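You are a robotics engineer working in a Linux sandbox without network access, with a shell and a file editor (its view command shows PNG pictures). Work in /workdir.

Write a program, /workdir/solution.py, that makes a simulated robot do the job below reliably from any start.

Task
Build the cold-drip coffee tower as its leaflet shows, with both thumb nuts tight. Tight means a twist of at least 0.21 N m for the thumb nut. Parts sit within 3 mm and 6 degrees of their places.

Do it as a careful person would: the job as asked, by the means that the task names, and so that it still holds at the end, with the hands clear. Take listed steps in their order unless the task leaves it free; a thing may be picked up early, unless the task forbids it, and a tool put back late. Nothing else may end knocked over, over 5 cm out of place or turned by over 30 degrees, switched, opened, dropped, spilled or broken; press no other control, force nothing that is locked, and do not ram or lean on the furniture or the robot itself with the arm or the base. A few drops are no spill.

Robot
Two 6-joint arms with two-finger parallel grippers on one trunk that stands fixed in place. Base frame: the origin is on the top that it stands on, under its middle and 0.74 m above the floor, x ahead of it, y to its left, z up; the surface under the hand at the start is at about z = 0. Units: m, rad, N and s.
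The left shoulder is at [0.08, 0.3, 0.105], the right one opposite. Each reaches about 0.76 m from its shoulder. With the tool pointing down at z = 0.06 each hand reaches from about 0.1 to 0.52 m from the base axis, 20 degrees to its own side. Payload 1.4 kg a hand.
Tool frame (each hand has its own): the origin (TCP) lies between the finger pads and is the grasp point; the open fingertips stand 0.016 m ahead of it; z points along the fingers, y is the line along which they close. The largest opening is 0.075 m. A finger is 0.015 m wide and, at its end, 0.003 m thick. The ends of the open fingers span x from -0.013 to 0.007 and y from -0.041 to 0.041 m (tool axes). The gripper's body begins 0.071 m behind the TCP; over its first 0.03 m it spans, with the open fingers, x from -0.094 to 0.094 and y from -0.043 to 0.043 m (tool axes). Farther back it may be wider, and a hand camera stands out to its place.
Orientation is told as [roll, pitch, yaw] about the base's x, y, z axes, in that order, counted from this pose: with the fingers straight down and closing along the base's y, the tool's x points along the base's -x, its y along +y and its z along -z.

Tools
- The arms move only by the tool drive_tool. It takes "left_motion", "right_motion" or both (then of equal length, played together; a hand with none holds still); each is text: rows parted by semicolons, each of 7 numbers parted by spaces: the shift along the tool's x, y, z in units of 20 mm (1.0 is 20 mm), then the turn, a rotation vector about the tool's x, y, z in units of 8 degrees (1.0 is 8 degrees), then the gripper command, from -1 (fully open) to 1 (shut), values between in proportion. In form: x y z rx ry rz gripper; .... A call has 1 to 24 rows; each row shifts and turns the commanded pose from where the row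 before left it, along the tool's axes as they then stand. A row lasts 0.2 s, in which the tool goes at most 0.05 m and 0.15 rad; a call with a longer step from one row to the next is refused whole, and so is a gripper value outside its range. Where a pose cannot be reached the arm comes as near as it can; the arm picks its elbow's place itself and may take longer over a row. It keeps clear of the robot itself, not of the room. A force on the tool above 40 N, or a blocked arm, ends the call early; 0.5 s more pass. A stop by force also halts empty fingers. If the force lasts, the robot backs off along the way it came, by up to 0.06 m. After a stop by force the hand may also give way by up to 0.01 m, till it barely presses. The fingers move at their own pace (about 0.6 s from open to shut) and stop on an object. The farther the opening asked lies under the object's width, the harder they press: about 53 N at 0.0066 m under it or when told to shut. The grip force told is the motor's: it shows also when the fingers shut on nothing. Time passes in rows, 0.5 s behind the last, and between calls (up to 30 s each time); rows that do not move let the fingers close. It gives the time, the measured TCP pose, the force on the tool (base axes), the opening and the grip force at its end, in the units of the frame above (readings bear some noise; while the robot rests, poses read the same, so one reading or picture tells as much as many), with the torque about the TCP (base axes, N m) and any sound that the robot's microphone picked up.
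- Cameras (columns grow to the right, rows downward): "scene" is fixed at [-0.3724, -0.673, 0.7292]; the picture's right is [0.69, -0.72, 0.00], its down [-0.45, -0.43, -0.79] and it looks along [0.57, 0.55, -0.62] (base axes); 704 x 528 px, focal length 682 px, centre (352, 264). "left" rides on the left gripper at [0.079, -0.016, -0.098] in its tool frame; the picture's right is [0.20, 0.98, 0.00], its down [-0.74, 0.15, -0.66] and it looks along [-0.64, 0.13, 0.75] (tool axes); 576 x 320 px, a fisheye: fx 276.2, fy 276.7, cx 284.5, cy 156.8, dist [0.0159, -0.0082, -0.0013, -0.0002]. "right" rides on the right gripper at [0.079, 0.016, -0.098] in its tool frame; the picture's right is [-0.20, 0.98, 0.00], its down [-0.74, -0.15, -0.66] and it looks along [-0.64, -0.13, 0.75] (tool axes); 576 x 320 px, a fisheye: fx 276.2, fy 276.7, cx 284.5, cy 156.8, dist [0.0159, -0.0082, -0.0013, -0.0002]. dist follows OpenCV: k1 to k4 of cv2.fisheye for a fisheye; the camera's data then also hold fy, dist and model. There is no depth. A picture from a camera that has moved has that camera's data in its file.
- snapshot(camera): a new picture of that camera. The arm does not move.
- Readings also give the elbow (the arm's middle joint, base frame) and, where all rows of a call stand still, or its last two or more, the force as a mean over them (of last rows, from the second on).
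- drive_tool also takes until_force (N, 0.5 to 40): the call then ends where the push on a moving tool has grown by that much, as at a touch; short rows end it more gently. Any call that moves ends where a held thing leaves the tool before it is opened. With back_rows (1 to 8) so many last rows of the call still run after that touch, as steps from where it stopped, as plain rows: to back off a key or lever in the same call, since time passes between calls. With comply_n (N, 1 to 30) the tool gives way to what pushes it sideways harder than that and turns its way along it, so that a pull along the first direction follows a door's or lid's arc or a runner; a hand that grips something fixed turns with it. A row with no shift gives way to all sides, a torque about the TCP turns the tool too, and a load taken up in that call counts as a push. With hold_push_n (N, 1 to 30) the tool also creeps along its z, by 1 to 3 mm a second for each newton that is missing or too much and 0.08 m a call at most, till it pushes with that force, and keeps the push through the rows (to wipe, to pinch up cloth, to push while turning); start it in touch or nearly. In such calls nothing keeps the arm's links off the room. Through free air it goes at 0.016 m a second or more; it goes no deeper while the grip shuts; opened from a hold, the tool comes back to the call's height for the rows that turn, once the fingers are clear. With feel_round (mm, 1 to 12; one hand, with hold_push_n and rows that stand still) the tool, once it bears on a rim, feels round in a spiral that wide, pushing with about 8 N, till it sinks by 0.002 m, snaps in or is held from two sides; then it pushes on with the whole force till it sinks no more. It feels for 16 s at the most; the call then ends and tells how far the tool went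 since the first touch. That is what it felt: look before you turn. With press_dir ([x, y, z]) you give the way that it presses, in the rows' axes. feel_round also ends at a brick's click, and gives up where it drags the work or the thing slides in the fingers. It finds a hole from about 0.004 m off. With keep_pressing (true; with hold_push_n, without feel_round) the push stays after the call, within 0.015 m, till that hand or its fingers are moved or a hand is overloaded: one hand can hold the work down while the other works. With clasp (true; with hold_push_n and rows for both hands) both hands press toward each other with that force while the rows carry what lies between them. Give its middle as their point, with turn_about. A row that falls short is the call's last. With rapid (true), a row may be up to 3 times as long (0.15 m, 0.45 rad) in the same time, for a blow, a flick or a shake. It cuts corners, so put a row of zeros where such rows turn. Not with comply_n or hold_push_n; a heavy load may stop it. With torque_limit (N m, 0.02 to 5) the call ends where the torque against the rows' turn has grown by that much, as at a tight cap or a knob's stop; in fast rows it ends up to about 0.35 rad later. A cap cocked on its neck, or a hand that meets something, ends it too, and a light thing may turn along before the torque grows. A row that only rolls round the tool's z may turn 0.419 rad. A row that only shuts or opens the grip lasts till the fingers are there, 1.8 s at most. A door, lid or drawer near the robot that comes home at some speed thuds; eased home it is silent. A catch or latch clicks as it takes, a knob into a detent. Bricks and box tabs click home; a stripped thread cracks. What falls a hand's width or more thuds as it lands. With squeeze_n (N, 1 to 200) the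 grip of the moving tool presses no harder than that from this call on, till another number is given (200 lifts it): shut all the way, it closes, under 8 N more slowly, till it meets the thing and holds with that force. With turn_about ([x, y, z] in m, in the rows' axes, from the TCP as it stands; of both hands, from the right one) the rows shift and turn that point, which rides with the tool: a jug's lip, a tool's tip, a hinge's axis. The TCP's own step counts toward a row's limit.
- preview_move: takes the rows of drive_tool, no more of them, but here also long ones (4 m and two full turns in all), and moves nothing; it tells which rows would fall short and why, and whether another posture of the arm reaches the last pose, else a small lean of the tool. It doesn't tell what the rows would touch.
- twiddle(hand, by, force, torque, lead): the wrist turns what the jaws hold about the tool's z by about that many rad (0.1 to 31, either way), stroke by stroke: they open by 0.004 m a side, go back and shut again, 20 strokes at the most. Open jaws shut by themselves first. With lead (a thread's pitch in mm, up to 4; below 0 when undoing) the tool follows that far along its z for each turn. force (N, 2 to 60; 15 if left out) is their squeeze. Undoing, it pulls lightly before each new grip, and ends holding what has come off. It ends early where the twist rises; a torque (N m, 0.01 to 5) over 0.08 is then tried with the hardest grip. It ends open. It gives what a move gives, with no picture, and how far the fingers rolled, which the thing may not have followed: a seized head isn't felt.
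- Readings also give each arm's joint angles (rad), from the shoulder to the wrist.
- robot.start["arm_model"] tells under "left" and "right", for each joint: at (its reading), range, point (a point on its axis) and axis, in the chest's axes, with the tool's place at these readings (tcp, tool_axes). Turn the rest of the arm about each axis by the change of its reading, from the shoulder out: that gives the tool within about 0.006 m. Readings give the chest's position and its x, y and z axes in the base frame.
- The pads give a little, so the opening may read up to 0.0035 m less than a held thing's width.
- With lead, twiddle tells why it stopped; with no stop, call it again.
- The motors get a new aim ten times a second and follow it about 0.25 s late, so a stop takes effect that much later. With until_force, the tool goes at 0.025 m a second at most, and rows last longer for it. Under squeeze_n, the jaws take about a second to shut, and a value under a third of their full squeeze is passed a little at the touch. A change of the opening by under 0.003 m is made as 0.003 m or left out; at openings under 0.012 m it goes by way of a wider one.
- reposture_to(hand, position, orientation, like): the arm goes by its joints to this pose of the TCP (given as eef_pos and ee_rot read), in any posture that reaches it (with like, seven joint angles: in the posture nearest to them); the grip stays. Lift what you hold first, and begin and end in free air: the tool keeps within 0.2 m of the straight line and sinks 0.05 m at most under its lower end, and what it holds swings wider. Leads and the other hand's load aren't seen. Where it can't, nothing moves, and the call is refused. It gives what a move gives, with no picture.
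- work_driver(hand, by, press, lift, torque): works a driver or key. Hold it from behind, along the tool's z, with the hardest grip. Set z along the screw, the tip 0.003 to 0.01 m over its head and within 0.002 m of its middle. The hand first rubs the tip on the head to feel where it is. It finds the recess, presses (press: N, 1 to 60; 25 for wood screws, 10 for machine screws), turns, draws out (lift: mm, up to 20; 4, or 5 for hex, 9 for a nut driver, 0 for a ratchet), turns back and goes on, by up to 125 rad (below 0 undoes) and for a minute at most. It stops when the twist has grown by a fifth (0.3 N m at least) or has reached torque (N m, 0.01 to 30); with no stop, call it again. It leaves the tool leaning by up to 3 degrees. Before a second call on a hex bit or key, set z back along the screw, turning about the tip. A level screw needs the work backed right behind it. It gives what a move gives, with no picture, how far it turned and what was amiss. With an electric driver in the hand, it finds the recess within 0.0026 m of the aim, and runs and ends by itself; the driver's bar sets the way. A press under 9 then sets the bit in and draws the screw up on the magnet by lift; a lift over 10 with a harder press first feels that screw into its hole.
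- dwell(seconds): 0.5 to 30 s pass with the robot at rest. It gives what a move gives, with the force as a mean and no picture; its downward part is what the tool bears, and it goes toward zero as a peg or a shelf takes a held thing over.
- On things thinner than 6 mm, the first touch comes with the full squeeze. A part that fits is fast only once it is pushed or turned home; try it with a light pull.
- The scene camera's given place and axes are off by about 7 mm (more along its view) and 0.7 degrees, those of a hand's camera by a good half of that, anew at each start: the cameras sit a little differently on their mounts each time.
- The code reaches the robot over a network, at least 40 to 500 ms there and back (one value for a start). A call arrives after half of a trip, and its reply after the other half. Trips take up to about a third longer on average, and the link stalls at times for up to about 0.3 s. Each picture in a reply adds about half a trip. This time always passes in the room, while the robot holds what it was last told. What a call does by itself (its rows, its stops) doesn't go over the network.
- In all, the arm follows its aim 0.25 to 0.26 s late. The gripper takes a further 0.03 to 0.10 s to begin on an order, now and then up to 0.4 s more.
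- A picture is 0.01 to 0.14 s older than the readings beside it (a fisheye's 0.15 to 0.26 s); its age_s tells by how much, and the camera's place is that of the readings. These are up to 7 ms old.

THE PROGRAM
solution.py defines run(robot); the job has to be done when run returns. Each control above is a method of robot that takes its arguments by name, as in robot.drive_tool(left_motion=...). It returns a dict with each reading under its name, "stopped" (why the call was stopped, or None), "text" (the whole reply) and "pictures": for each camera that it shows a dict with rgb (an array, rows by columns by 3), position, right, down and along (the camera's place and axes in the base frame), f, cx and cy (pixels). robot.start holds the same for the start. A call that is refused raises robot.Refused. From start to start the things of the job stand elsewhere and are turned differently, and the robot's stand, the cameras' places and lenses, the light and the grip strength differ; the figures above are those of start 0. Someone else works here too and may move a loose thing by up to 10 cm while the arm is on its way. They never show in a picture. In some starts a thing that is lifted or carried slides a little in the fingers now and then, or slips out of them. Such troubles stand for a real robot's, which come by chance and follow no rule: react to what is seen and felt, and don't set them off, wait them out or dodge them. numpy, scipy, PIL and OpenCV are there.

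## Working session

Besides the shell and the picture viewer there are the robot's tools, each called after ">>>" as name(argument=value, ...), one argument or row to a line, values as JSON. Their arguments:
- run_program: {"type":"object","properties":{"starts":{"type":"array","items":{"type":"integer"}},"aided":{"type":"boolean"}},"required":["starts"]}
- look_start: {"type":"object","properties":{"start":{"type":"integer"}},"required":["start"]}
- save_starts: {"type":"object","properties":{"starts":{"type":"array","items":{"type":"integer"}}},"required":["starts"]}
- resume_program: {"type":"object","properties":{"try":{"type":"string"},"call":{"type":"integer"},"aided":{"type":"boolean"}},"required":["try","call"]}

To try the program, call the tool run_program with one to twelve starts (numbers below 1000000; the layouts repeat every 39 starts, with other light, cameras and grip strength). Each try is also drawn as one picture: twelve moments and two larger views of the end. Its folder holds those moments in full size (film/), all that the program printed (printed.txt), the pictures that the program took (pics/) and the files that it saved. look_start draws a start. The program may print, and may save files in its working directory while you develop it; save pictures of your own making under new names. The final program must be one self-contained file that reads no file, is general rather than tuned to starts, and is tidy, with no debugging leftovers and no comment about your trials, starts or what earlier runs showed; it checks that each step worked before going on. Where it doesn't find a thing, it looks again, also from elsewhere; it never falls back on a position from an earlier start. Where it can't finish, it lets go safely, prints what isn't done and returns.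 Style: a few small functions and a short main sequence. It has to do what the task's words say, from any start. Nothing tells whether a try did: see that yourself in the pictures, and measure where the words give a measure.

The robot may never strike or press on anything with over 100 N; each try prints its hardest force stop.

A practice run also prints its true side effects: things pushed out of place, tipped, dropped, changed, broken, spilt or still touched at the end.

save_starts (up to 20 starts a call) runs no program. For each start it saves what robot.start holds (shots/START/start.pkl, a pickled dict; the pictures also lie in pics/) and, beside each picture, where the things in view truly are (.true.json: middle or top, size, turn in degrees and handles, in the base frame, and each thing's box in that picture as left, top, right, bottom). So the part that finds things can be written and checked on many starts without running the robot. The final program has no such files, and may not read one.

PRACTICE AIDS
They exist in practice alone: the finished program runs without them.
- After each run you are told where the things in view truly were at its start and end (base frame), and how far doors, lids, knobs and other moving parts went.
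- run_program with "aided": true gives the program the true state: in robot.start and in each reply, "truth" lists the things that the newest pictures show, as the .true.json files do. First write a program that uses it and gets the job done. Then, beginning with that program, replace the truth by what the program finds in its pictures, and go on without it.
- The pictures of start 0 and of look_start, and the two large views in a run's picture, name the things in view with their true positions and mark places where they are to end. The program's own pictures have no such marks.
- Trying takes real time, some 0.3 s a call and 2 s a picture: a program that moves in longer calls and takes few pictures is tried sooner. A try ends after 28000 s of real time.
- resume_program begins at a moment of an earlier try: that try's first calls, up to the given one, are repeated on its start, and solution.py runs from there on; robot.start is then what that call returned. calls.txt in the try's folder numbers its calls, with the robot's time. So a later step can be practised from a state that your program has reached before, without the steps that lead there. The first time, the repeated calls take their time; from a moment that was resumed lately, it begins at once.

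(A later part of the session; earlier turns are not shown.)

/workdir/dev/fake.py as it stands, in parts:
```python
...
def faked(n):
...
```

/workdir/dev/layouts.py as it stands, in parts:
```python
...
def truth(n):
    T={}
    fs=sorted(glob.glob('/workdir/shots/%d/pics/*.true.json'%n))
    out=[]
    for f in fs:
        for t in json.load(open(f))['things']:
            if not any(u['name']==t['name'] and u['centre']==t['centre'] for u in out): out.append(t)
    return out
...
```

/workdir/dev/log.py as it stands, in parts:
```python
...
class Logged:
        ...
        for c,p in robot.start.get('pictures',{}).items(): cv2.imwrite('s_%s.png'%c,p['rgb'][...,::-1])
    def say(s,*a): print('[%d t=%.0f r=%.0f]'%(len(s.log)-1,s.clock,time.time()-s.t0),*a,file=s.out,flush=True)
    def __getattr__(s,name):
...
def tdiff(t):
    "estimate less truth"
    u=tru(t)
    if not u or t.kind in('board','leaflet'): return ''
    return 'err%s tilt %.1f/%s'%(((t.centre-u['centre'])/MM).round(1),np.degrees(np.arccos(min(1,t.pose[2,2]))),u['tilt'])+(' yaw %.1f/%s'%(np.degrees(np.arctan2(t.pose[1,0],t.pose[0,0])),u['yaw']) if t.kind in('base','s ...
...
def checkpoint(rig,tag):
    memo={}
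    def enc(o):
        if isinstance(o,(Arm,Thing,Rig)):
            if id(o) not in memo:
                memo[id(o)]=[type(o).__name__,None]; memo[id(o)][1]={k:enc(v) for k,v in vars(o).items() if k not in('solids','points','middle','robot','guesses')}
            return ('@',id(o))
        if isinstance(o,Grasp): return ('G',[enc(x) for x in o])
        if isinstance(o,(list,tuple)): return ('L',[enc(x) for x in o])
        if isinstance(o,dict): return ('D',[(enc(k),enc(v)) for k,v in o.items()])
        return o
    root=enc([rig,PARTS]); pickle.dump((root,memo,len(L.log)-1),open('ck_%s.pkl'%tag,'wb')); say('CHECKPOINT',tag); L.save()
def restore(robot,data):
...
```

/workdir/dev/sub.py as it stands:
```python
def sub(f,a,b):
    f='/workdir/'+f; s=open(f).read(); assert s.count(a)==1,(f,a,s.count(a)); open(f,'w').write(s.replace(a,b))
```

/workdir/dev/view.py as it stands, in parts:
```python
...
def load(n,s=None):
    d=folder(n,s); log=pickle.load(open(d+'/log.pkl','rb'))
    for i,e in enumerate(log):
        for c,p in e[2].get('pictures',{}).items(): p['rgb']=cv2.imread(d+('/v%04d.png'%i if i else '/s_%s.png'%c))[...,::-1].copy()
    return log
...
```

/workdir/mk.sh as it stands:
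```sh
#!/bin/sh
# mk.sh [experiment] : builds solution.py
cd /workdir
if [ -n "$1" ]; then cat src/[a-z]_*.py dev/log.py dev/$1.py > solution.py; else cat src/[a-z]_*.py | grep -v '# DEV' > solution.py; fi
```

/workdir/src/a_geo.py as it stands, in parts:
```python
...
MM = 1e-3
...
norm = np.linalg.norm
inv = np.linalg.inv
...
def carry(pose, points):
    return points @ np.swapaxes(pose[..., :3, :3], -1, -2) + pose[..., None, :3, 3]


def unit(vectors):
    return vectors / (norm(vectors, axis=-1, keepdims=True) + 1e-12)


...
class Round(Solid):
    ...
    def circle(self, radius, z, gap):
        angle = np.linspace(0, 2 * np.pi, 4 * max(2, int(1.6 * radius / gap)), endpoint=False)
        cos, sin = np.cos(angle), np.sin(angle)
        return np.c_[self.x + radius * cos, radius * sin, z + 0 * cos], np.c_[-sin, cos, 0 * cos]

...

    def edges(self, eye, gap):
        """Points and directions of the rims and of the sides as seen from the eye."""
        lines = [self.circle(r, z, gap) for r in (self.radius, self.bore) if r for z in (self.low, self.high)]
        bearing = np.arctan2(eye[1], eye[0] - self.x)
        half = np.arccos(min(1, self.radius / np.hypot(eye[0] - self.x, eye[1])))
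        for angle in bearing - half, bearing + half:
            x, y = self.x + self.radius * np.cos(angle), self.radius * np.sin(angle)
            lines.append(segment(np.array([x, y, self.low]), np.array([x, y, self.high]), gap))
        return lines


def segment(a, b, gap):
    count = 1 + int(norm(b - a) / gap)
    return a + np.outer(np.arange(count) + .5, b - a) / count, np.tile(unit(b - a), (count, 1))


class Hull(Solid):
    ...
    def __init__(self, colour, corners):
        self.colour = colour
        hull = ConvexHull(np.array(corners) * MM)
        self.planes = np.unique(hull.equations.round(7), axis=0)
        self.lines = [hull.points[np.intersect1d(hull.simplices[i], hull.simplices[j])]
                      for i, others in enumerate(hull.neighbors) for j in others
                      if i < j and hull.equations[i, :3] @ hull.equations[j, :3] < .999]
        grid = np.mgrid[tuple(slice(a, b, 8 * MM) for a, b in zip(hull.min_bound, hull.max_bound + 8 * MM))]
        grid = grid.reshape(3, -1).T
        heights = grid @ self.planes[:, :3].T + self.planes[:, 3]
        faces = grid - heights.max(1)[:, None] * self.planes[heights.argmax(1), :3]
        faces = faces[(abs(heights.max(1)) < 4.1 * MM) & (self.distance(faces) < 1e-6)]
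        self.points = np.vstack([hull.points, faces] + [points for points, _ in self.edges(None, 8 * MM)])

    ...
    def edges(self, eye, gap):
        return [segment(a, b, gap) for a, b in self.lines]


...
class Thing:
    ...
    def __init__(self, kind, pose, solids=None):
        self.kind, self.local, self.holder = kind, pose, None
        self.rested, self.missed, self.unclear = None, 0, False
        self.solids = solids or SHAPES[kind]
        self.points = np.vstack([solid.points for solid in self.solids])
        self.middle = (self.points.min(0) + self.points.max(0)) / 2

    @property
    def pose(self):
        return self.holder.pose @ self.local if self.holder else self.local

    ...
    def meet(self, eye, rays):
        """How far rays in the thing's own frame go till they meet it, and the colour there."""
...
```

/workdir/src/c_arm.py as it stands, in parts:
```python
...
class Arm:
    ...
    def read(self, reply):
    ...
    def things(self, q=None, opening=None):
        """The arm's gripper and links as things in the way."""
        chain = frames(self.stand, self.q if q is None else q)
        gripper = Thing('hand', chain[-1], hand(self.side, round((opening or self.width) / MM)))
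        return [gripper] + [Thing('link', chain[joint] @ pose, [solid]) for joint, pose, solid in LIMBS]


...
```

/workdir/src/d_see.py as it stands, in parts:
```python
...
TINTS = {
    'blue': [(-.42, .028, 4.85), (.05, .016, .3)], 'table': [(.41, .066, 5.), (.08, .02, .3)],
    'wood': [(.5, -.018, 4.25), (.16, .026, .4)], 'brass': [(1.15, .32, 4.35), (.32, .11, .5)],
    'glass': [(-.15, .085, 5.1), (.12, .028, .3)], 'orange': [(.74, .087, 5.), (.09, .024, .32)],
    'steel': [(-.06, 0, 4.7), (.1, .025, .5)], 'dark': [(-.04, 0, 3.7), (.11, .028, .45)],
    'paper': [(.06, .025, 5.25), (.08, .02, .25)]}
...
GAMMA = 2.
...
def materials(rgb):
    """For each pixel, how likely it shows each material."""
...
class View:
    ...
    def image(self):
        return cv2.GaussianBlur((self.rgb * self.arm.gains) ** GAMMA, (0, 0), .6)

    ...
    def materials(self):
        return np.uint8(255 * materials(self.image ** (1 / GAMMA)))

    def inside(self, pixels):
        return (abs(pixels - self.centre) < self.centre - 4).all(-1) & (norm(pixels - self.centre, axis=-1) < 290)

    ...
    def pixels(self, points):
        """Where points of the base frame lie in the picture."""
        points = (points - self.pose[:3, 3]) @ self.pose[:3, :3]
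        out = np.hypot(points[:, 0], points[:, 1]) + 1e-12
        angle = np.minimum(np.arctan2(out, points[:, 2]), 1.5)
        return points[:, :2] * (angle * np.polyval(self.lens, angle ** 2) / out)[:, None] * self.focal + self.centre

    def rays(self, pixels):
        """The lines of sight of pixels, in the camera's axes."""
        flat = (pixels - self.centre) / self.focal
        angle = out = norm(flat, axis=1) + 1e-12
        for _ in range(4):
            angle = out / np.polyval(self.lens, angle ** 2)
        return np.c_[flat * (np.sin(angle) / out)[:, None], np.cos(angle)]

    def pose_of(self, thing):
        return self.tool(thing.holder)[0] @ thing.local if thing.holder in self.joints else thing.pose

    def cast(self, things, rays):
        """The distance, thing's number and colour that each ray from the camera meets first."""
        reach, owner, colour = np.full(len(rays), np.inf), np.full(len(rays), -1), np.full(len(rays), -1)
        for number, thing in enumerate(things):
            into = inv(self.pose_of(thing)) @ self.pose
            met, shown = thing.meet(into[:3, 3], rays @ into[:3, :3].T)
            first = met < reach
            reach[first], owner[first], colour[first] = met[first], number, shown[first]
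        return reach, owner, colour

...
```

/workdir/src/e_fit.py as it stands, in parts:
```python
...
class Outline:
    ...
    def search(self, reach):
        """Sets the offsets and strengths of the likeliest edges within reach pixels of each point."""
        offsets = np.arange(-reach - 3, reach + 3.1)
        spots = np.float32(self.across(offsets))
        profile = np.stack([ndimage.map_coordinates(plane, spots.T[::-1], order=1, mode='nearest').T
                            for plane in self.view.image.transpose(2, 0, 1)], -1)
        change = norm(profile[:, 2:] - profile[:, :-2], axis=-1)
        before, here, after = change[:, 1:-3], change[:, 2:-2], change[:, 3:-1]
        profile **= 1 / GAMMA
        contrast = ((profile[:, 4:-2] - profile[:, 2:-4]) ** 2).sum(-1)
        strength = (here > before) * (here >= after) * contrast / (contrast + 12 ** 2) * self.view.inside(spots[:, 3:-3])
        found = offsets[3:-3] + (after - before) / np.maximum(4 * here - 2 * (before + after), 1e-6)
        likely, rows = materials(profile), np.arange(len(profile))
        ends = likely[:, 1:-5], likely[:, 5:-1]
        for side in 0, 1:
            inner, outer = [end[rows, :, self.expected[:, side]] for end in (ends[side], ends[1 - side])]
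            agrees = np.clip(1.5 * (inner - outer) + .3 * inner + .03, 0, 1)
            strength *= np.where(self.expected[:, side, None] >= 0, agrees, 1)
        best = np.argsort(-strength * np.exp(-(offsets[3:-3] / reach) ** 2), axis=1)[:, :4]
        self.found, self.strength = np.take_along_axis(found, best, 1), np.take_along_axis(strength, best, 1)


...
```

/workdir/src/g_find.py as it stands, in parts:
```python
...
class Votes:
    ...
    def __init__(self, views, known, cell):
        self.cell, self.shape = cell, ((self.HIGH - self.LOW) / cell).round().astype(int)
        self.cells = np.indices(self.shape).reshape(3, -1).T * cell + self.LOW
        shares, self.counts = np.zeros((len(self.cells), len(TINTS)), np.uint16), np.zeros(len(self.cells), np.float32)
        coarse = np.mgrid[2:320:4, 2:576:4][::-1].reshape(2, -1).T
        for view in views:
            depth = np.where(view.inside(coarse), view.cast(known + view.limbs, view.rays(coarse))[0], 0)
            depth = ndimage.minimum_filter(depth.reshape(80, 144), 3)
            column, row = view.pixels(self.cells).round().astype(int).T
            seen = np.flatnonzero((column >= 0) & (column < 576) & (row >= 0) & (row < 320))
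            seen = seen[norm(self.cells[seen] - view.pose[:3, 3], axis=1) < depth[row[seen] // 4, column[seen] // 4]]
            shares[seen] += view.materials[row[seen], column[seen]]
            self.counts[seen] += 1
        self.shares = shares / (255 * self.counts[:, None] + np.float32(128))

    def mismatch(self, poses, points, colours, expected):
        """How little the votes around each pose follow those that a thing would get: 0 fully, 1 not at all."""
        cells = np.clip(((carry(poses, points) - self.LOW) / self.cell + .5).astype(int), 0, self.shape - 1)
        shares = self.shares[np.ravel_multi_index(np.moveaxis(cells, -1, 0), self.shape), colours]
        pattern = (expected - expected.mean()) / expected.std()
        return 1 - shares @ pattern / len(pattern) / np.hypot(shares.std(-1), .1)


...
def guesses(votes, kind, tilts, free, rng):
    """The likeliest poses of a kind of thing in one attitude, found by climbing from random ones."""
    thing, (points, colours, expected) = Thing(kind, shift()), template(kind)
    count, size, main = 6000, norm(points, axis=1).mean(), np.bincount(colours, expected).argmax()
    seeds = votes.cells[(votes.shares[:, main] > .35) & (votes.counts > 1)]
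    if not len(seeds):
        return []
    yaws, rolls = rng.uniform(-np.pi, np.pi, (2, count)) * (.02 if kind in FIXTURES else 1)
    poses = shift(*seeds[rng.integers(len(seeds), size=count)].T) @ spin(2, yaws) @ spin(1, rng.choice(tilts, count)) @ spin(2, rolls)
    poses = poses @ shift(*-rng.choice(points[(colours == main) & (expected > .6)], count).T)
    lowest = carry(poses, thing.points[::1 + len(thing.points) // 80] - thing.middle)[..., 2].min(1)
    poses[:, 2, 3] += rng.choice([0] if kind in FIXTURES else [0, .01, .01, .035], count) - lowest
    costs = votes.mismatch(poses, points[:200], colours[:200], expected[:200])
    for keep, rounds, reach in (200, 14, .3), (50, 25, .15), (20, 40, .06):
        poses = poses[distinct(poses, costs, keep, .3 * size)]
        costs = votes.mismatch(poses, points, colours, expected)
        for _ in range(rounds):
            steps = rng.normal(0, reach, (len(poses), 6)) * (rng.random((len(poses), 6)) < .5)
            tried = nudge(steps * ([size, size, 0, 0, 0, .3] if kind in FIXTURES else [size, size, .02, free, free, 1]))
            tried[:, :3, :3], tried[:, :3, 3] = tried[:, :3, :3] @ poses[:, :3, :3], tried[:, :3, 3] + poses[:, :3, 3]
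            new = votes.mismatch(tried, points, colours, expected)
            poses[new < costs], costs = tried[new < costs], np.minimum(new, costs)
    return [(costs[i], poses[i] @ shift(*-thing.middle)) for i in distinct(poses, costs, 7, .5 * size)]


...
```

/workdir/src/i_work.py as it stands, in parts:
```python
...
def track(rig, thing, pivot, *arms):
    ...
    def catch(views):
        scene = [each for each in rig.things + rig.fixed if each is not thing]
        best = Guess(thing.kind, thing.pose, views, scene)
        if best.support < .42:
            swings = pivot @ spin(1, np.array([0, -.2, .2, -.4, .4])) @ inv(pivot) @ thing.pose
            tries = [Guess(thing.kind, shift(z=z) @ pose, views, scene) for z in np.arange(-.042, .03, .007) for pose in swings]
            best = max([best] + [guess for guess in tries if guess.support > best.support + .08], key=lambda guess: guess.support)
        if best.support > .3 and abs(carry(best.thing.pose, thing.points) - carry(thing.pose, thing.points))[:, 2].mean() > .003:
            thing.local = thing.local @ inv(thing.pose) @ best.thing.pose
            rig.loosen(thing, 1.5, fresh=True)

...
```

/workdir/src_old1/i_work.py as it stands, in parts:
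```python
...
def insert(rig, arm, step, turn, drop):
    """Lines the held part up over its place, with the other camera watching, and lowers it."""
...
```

```bash
cd /workdir; export OMP_NUM_THREADS=1 OPENBLAS_NUM_THREADS=1; python - <<'E'
import sys; sys.path.insert(0,'dev')
from sub import sub
sub('src/a_geo.py',"""        self.middle = (self.points.min(0) + self.points.max(0)) / 2

    @property
    def pose""","""        self.middle = (self.points.min(0) + self.points.max(0)) / 2
        self.radius = 1.03 * norm(self.points - self.middle, axis=1).max()

    @property
    def pose""")
sub('src/d_see.py',"""        for number, thing in enumerate(things):
            into = inv(self.pose_of(thing)) @ self.pose
            met, shown = thing.meet(into[:3, 3], rays @ into[:3, :3].T)
""","""        intos = inv([self.pose_of(thing) for thing in things]) @ self.pose
        middles = ((np.array([thing.middle for thing in things]) - intos[:, :3, 3])[:, None] @ intos[:, :3, :3])[:, 0]
        clear = (middles ** 2).sum(1) - [thing.radius ** 2 for thing in things]
        for number in np.flatnonzero((clear < 0) | ((middles @ rays.T).max(1, initial=0) ** 2 > clear)):
            met, shown = things[number].meet(intos[number, :3, 3], rays @ intos[number, :3, :3].T)
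""")
sub('src/a_geo.py',"""    def edges(self, eye, gap):
        return [segment(a, b, gap) for a, b in self.lines]
""","""    def edges(self, eye, gap):
        return [segments(self.lines, gap)]
""")
sub('src/a_geo.py',"""def segment(a, b, gap):
    count = 1 + int(norm(b - a) / gap)
    return a + np.outer(np.arange(count) + .5, b - a) / count, np.tile(unit(b - a), (count, 1))
""","""def segments(ends, gap):
    \"\"\"Points along some straight lines, and the lines' directions there.\"\"\"
    ways = ends[:, 1] - ends[:, 0]
    counts = 1 + (norm(ways, axis=1) / gap).astype(int)
    line = np.repeat(np.arange(len(ends)), counts)
    parts = (np.cumsum(counts)[line] - np.arange(len(line)) - .5) / counts[line]
    return ends[line, 0] + parts[:, None] * ways[line], unit(ways)[line]
""")
sub('src/a_geo.py',"""        for angle in bearing - half, bearing + half:
            x, y = self.x + self.radius * np.cos(angle), self.radius * np.sin(angle)
            lines.append(segment(np.array([x, y, self.low]), np.array([x, y, self.high]), gap))
        return lines
""","""        sides = [[(self.x + self.radius * np.cos(angle), self.radius * np.sin(angle), z) for z in (self.low, self.high)]
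                 for angle in (bearing - half, bearing + half)]
        return lines + [segments(np.array(sides), gap)]
""")
sub('src/a_geo.py',"""        self.lines = [hull.points[np.intersect1d(hull.simplices[i], hull.simplices[j])]
                      for i, others in enumerate(hull.neighbors) for j in others
                      if i < j and hull.equations[i, :3] @ hull.equations[j, :3] < .999]
""","""        self.lines = np.array([hull.points[np.intersect1d(hull.simplices[i], hull.simplices[j])]
                               for i, others in enumerate(hull.neighbors) for j in others
                               if i < j and hull.equations[i, :3] @ hull.equations[j, :3] < .999])
""")
sub('src/a_geo.py',"np.vstack([hull.points, faces] + [points for points, _ in self.edges(None, 8 * MM)])","np.vstack([hull.points, faces, segments(self.lines, 8 * MM)[0]])")
sub('src/a_geo.py',"return np.c_[self.x + radius * cos, radius * sin, z + 0 * cos], np.c_[-sin, cos, 0 * cos]","return np.array([self.x + radius * cos, radius * sin, z + 0 * cos]).T, np.array([-sin, cos, 0 * cos]).T")
s=open('src/g_find.py').read()
a=s.index("        self.cells = np.indices"); b=s.index("        pattern = ")
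s=s[:a]+'''        self.shares, depths = np.zeros((self.shape.prod(), len(TINTS)), np.uint8), []
        coarse = np.mgrid[2:320:4, 2:576:4][::-1].reshape(2, -1).T
        for view in views:
            depth = np.where(view.inside(coarse), view.cast(known + view.limbs, view.rays(coarse))[0], 0)
            depths.append(ndimage.minimum_filter(depth.reshape(80, 144), 3))
        for first in range(0, len(self.shares), 20000):
            cells = self.places(np.arange(first, min(first + 20000, len(self.shares))))
            sums, counts = np.zeros((len(cells), len(TINTS)), int), np.zeros((len(cells), 1))
            for view, depth in zip(views, depths):
                column, row = view.pixels(cells).round().astype(int).T
                seen = np.flatnonzero((column >= 0) & (column < 576) & (row >= 0) & (row < 320))
                seen = seen[norm(cells[seen] - view.pose[:3, 3], axis=1) < depth[row[seen] // 4, column[seen] // 4]]
                sums[seen] += view.materials[row[seen], column[seen]]
                counts[seen] += 1
            self.shares[first:first + 20000] = sums / np.maximum(counts + .5, 2.5)

    def places(self, numbers):
        return np.transpose(np.unravel_index(numbers, self.shape)) * self.cell + self.LOW

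    def mismatch(self, poses, points, colours, expected):
        """How little the votes around each pose follow those that a thing would get: 0 fully, 1 not at all."""
        cells = np.clip(((carry(poses, points) - self.LOW) / self.cell + .5).astype(int), 0, self.shape - 1)
        shares = self.shares[np.ravel_multi_index(np.moveaxis(cells, -1, 0), self.shape), colours] / 255
'''+s[b:]
open('src/g_find.py','w').write(s)
sub('src/g_find.py',"votes.cells[(votes.shares[:, main] > .35) & (votes.counts > 1)]","votes.places(np.flatnonzero(votes.shares[:, main] > 100))")
sub('src/g_find.py',"""    lowest = carry(poses, thing.points[::1 + len(thing.points) // 80] - thing.middle)[..., 2].min(1)
""","""    lowest = poses[:, 2, 3] + (poses[:, 2, :3] @ (thing.points[::1 + len(thing.points) // 80] - thing.middle).T).min(1)
""")
sub('src/g_find.py',"    costs = votes.mismatch(poses, points[:200], colours[:200], expected[:200])","    costs = np.concatenate([votes.mismatch(some, points[:200], colours[:200], expected[:200]) for some in np.split(poses, 12)])")
sub('src/d_see.py',"return cv2.GaussianBlur((self.rgb * self.arm.gains) ** GAMMA, (0, 0), .6)","return np.uint16(np.minimum(cv2.GaussianBlur((self.rgb * self.arm.gains) ** GAMMA, (0, 0), .6), 65535))")
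sub('src/d_see.py',"return np.uint8(255 * materials(self.image ** (1 / GAMMA)))","return np.vstack([np.uint8(255 * materials(np.float32(strip) ** (1 / GAMMA))) for strip in np.split(self.image, 8)])")
sub('src/e_fit.py',"spots.T[::-1], order=1,","spots.T[::-1], np.float32, order=1,")
sub('dev/log.py',"time.time()-s.t0),*a","time.time()-s.t0),*a")
sub('dev/log.py',"say('CHECKPOINT',tag)","say('CHECKPOINT',tag,'cpu %.0f'%time.process_time(),'MB',__import__('resource').getrusage(0).ru_maxrss//1024)")
E
python dev/prof.py 14:1 | cut -c1-150 | grep -v '^$' | head -24 & python dev/dettest.py 8:2; wait
```

```text
8:2 74s n16 2nd [] gauge 4 low strainer 0.55 leaf 3 false 0.00 
import peak 110 MB now 96 t 1
cal peak 184 MB now 172 t 5
find peak 227 MB now 228 t 11
find peak 228 MB now 228 t 24
find peak 240 MB now 228 t 30
find peak 243 MB now 227 t 96
end peak 317 MB now 235 t 101
Tue Dec 29 02:12:18 2026    /tmp/prof
         47442542 function calls (46707208 primitive calls) in 97.224 seconds
   Ordered by: cumulative time
   List reduced from 327 to 28 due to restriction <28>
   ncalls  tottime  percall  cumtime  percall filename:lineno(function)
        1    0.000    0.000   97.224   97.224 {built-in method builtins.exec}
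        1    0.000    0.000   97.224   97.224 <string>:1(<module>)
        1    0.000    0.000   97.224   97.224 /workdir/src/y_job.py:19(search)
        4    0.000    0.000   87.158   21.790 /workdir/dev/prof.py:10(g)
        4    0.013    0.003   87.157   21.789 /workdir/src/g_find.py:184(find)
      348    0.025    0.000   64.153    0.184 /workdir/src/g_find.py:137(__init__)
      346    3.228    0.009   63.280    0.183 /workdir/src/e_fit.py:70(fit)
    12336    1.373    0.000   42.894    0.003 /workdir/src/e_fit.py:8(__init__)
    42220    3.490    0.000   35.611    0.001 /workdir/src/d_see.py:95(cast)
   210308   10.418    0.000   29.789    0.000 /workdir/src/a_geo.py:246(meet)
    24672    0.212    0.000   27.845    0.001 /workdir/src/e_fit.py:39(sides)
       18    0.010    0.001   27.270    1.515 /workdir/src/g_find.py:158(polished)
```

```bash
cd /workdir; export OMP_NUM_THREADS=1 OPENBLAS_NUM_THREADS=1; python dev/dettest.py 14:1 14:5 & python dev/dettest.py 8:17 8:22; wait;  timeout 300 python dev/fake.py 5; ./mk.sh full
```

```text
8:17 62s n16 2nd [] gauge 9 low grounds 0.56 leaf 13 false 0.00 
14:1 75s n16 2nd [] gauge 5 low grounds 0.65 leaf 11 false 0.44 
8:22 73s n16 2nd [] gauge 8 low carafe 0.62 leaf 15 false 0.00 
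14:5 74s n16 2nd [] gauge 6 low strainer 0.51 leaf 8 false 0.00 
```

```bash
cd /workdir; tail -12 /tmp/fk/out.txt | cut -c1-200; grep -c . /tmp/fk/out.txt; grep 'PRINT\|TAKE\|DONE' /tmp/fk/out.txt | tail -20 | cut -c1-150
```

```text
[422 t=642 r=267]   creep 0 miss [[0.1, 0.1, -0.0]]
[423 t=642 r=267]   look l tube 200/0.70  | at [ 50.3 -14.1  12. ] lean [19.3 11.1]  | base 200/0.70 
[424 t=643 r=267]   grip l 0.0 -> 17.0 0.0
[425 t=645 r=267]   slide miss [-0.4  0.2  0.1] F [0.4, -0.8, -0.2]
[426 t=645 r=267]   look l tube 200/0.70  | at [ 50.6 -14.   75. ] lean [19.3 11.3]  | base 200/0.70 
[427 t=648 r=267]   slide miss [ 0.9 -0.4 -0.7] F [0.4, -0.8, -0.2]
[427 t=648 r=267]  RELEASE off [0.4, -0.6, -1.0, 0.2, -0.1, 0.1]
[428 t=649 r=267]   grip l 38.0 -> 38.0 0.0
[429 t=652 r=267]   slide miss [-1.7  0.3 -0.7] F [0.4, -0.8, -0.2]
[431 t=652 r=267]   look lr tube 200/0.70 
[431 t=652 r=267] PRINT Setback at the tube: the tube slid in the fingers.
[431 t=652 r=267] RECOVER 7
383
[184 t=280 r=15] TAKE tube left cost 3.2 at [-1.0513 -5.9624 71.587 ] t 75
[222 t=332 r=17] PRINT Setback at the tube: the tube does not sit right.
[222 t=332 r=18] TAKE tube left cost 2.5 at [-2.5076 -4.3433 68.442 ] t 65
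[259 t=397 r=20] DONE mount tube setbacks 4  [75. -0. 25.]
[259 t=397 r=21] TAKE shelf right cost 4.3 at [-13.4266 -26.1989  19.6179] t 35
[300 t=459 r=23] DONE mount shelf setbacks 0  [  0.  -0. 105.]
[300 t=459 r=24] TAKE grounds left cost 1.2 at [ 0.7849  0.4532 43.5774] t 25
[337 t=510 r=25] DONE mount grounds setbacks 0  [ 0. -0. 99.]
[337 t=510 r=26] TAKE strainer right cost 2.0 at [-1.4933 -4.1027 47.5622] t 30
[377 t=572 r=27] DONE mount strainer setbacks 0  [  0.   -0.  119.5]
[377 t=572 r=80] PRINT Setback at the tube: no way to take the tube.
[377 t=572 r=131] PRINT Setback at the tube: no way to take the tube.
[377 t=572 r=184] PRINT Setback at the tube: no way to take the tube.
[377 t=572 r=195] TAKE tube left cost 6.1 at [ 3.8934  0.6865 75.6228] t 50
[397 t=605 r=196] PRINT Setback at the tube: the tube slid in the fingers.
[398 t=608 r=207] TAKE tube left cost 5.5 at [ 3.8934  0.6865 75.6228] t 50
[415 t=630 r=208] PRINT Setback at the tube: the tube slid in the fingers.
[415 t=630 r=256] PRINT Setback at the tube: no way to take the tube.
[415 t=630 r=267] TAKE tube left cost 9.1 at [ 3.8934  0.6865 75.6228] t 50
[431 t=652 r=267] PRINT Setback at the tube: the tube slid in the fingers.
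```

```bash
cd /workdir; grep -n 'PRINT' /tmp/fk/out.txt | head -3; sed -n 28,75p /tmp/fk/out.txt | cut -c1-170
```

```text
93:[112 t=170 r=8] PRINT Setback at the tube: the tube does not sit right.
123:[151 t=228 r=11] PRINT Setback at the tube: the tube does not sit right.
154:[184 t=280 r=14] PRINT Setback at the tube: the tube does not sit right.
[38 t=64 r=2]   grip l 75.0 -> 75.0 0.0
[39 t=66 r=2]   slide miss [-0.2 -0.7  0.7] F [0.4, -0.8, -0.2]
[41 t=66 r=2]   look lr carafe 200/0.70  | at [ 0.  0. 25.] lean [0. 0.]  | base 200/0.70 
[41 t=66 r=2] DONE mount carafe setbacks 0  [ 0.  0. 25.]
[41 t=66 r=2] CHECKPOINT 1 cpu 3 MB 116
[41 t=66 r=4] TAKE tube left cost 2.6 at [-2.9302  5.0753 66.6294] t 65
[46 t=86 r=4]   grip l 38.0 -> 38.0 0.0
[47 t=86 r=4]   look l tube 200/0.70 
[49 t=89 r=4]   look l tube 200/0.70 
[50 t=91 r=4]   slide miss [ 0.   0.3 -3.8] F [0.4, -0.8, -0.2]
[50 t=91 r=4]   creep 0 miss [[0.0, 0.3, -3.8]]
[51 t=91 r=4]   look l tube 200/0.70 
[52 t=93 r=4]   slide miss [-0.3  0.2 -2.1] F [0.4, -0.8, -0.2]
[52 t=93 r=4]   creep 0 miss [[-0.3, 0.2, -2.1]]
[53 t=93 r=4]   look l tube 200/0.70 
[54 t=95 r=4]   grip l 0.0 -> 17.0 0.0
[55 t=97 r=4]   slide miss [-0.  -0.3  3.4] F [0.4, -0.8, -0.2]
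[56 t=97 r=4]   look l tube 200/0.70 
[56 t=97 r=4]   held off plan [0.3, 0.0, -0.9, -0.0, 0.0, 0.0]
[56 t=97 r=4]  ENTER tube drop 0.0
[60 t=106 r=5]   look lr tube 200/0.70  | at [-74.3  -0.4 240.6] lean [0.1 0.1]  | base 200/0.70 
[61 t=108 r=5]   slide miss [0.2 0.6 2.7] F [0.4, -0.8, -0.2]
[63 t=111 r=5]   creep 2 miss [[0.2, -0.5, 0.6]]
[65 t=111 r=5]   look lr tube 200/0.70  | at [-75.5  -0.2 222.6] lean [0.1 0.1]  | base 200/0.70 
[65 t=111 r=5]   creep 0 miss [[0.2, -0.5, 0.6]]
[67 t=111 r=5]   look lr tube 200/0.70  | at [-75.5  -0.2 222.6] lean [0.1 0.1]  | base 200/0.70 
[68 t=115 r=5]   slide miss [-0.7 -0.2 -0. ] F [0.4, -0.8, -0.2]
[70 t=115 r=5]   look lr tube 200/0.70  | at [-75.2   0.8 207. ] lean [-0.  -0.1]  | base 200/0.70 
[70 t=115 r=5]  ENTERED True
[71 t=118 r=5]   slide miss [ 0.7 -0.1  0.6] F [0.4, -0.8, -0.2]
[73 t=118 r=5]   look lr tube 200/0.70  | at [-75.2  -0.8  25.6] lean [0.1 0.1]  | base 200/0.70 
[73 t=118 r=5]  RELEASE off [0.5, -0.7, 0.6, -0.1, -0.0, 0.2]
[74 t=120 r=5]   grip l 38.0 -> 38.0 0.0
[75 t=122 r=5]   slide miss [ 0.3 -0.3  1.6] F [0.4, -0.8, -0.2]
[77 t=122 r=5]   look lr tube 200/0.70  | at [-75.  -0.  25.] lean [0. 0.]  | base 200/0.70 
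[77 t=122 r=5] DONE mount tube setbacks 0  [-75.  -0.  25.]
[77 t=122 r=5] CHECKPOINT 2 cpu 5 MB 118
[77 t=122 r=7] TAKE tube left cost 2.6 at [ 2.9302  5.0753 66.6294] t 65
[80 t=131 r=7]   look l tube 200/0.70 
[81 t=133 r=7]   slide miss [ 0.1  0.3 -1.4] F [0.4, -0.8, -0.2]
[81 t=133 r=7]   creep 0 miss [[0.1, 0.3, -1.4]]
[82 t=133 r=7]   look l tube 200/0.70 
[83 t=135 r=7]   slide miss [ 0.4  0.7 -2.4] F [0.4, -0.8, -0.2]
[84 t=136 r=7]   creep 1 miss [[0.3, 0.4, 1.6]]
[85 t=136 r=7]   look l tube 200/0.70 
[86 t=138 r=7]   grip l 0.0 -> 17.0 0.0
[87 t=140 r=7]   slide miss [-0.9 -0.5  1.4] F [0.4, -0.8, -0.2]
[88 t=140 r=7]   look l tube 200/0.70 
```

```bash
cd /workdir; sed -n 76,100p /tmp/fk/out.txt | cut -c1-170
```

```text
[88 t=140 r=7]   held off plan [1.9, -0.0, 0.7, -0.0, 0.1, -0.0]
[88 t=140 r=7]  ENTER tube drop 0.0
[92 t=150 r=7]   look lr tube 200/0.70  | at [ 74.2  -1.  234.6] lean [-0.7 -0.5]  | base 200/0.70 
[93 t=152 r=7]   slide miss [ 1.4 -1.8 -3.1] F [0.4, -0.8, -0.2]
[94 t=153 r=7]   creep 1 miss [[0.4, -0.6, 0.9]]
[96 t=153 r=7]   look lr tube 200/0.70  | at [ 74.4  -0.4 222.9] lean [-0.1  0. ]  | base 200/0.70 
[100 t=159 r=7]   creep 4 miss [[-0.4, -0.4, 3.1]]
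[102 t=159 r=7]   look lr tube 200/0.70  | at [ 74.6   0.4 225.1] lean [0.5 0.5]  | base 200/0.70 
[103 t=162 r=7]   slide miss [ 0.3 -0.3 -0.8] F [0.4, -0.8, -0.2]
[105 t=162 r=7]   look lr tube 200/0.70  | at [ 74.8  -0.1 206.2] lean [-0.1 -0.1]  | base 200/0.70 
[105 t=162 r=7]  ENTERED True
[106 t=166 r=7]   slide miss [-0.5 -0.6  5.4] F [0.4, -0.8, -0.2]
[108 t=166 r=7]   look lr tube 200/0.70  | at [73.4  0.2 30.5] lean [0.9 0.3]  | base 200/0.70 
[108 t=166 r=7]  RELEASE off [-1.5, -0.6, 5.5, -0.7, 0.6, -0.2]
[109 t=167 r=7]   grip l 38.0 -> 38.0 0.0
[110 t=170 r=7]   slide miss [ 0.6 -0.2 -0.5] F [0.4, -0.8, -0.2]
[112 t=170 r=8]   look lr tube 200/0.70  | at [ 50.3 -14.1  12. ] lean [19.3 11.1]  | base 200/0.70 
[112 t=170 r=8] PRINT Setback at the tube: the tube does not sit right.
[112 t=170 r=8] RECOVER 1
[112 t=170 r=9] TAKE tube left cost 3.1 at [ 3.767  -4.4894 66.6294] t 65
[116 t=183 r=10]   look l tube 200/0.70 
[117 t=185 r=10]   slide miss [-0.3 -0.5  2.2] F [0.4, -0.8, -0.2]
[117 t=185 r=10]   creep 0 miss [[-0.3, -0.5, 2.2]]
[118 t=185 r=10]   look l tube 200/0.70 
[119 t=187 r=10]   slide miss [ 1.  -0.4 -1.1] F [0.4, -0.8, -0.2]
```

```bash
cd /workdir; export OMP_NUM_THREADS=1 OPENBLAS_NUM_THREADS=1; sed -i 's/        if best.support < .42:/        if best.views and best.support < .42:/' src/i_work.py; timeout 200 python dev/fake.py 5; python - <<'E'
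import sys; sys.path.insert(0,'/workdir/dev')
from fake import *
rig=faked(3); S.L.truth=truth(3); S.search(rig,[]) if 0 else None
S.rig=rig
d=pickle.load(open('/tmp/fk/ck_5.pkl','rb')); r,p=S.restore(S.L,d); print(len(r.things),p[:2],r.arms[0].grasp.width,S.tdiff(r.things[3]))
S.fit=lambda v,t,s,a,c,**k:(c,{x:(200,.7) for x in t}); r.things[3].unclear=np.bool_(True); S.search(r,[]); print(open('/tmp/fk/out.txt').read()[-600:])
E
./mk.sh full
```

```text
The tower is built.
981.7999999999971 34.29863905906677 600
16 [['mount', <S.Thing object at 0x7f3105ed39d0>], ['mount', <S.Thing object at 0x7f3105ed3e30>]] 0.052000000000000005 err[ -64.7 -508.6  105.8] tilt 0.1/0 yaw -89.7/-90.0
9.7/-90.0; shelf 0.70 err[-199.4 -460.9   -0.9] tilt 14.3/0 yaw -79.3/-90.0; flask 0.70 err[  34.8 -500.   -10.2] tilt 0.1/0; grounds 0.70 err[-204.8 -354.6   99.8] tilt 0.1/0; carafe 0.70 err[  61.3 -218.6   25.8] tilt 0.1/0; lid 0.70 err[   3.2 -269.4    0.2] tilt 0.0/0; strainer 0.70 err[-239.6 -475.8    3.4] tilt 0.0/20; tube 0.70 err[ -44.  -249.3    0.3] tilt 0.1/0; tube 0.70 err[  21.3 -249.     0.3] tilt 0.1/0; tube 0.70 err[20.  -3.6 25.8] tilt 0.1/0; nut 0.70 err[-62.2 -15.5   0.1] tilt 0.1/0; tube 0.70 err[ 20.6 -93.6  25.7] tilt 0.1/0; nut 0.70 err[-153.5 -213.4    0.1] tilt 0.0/0
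```

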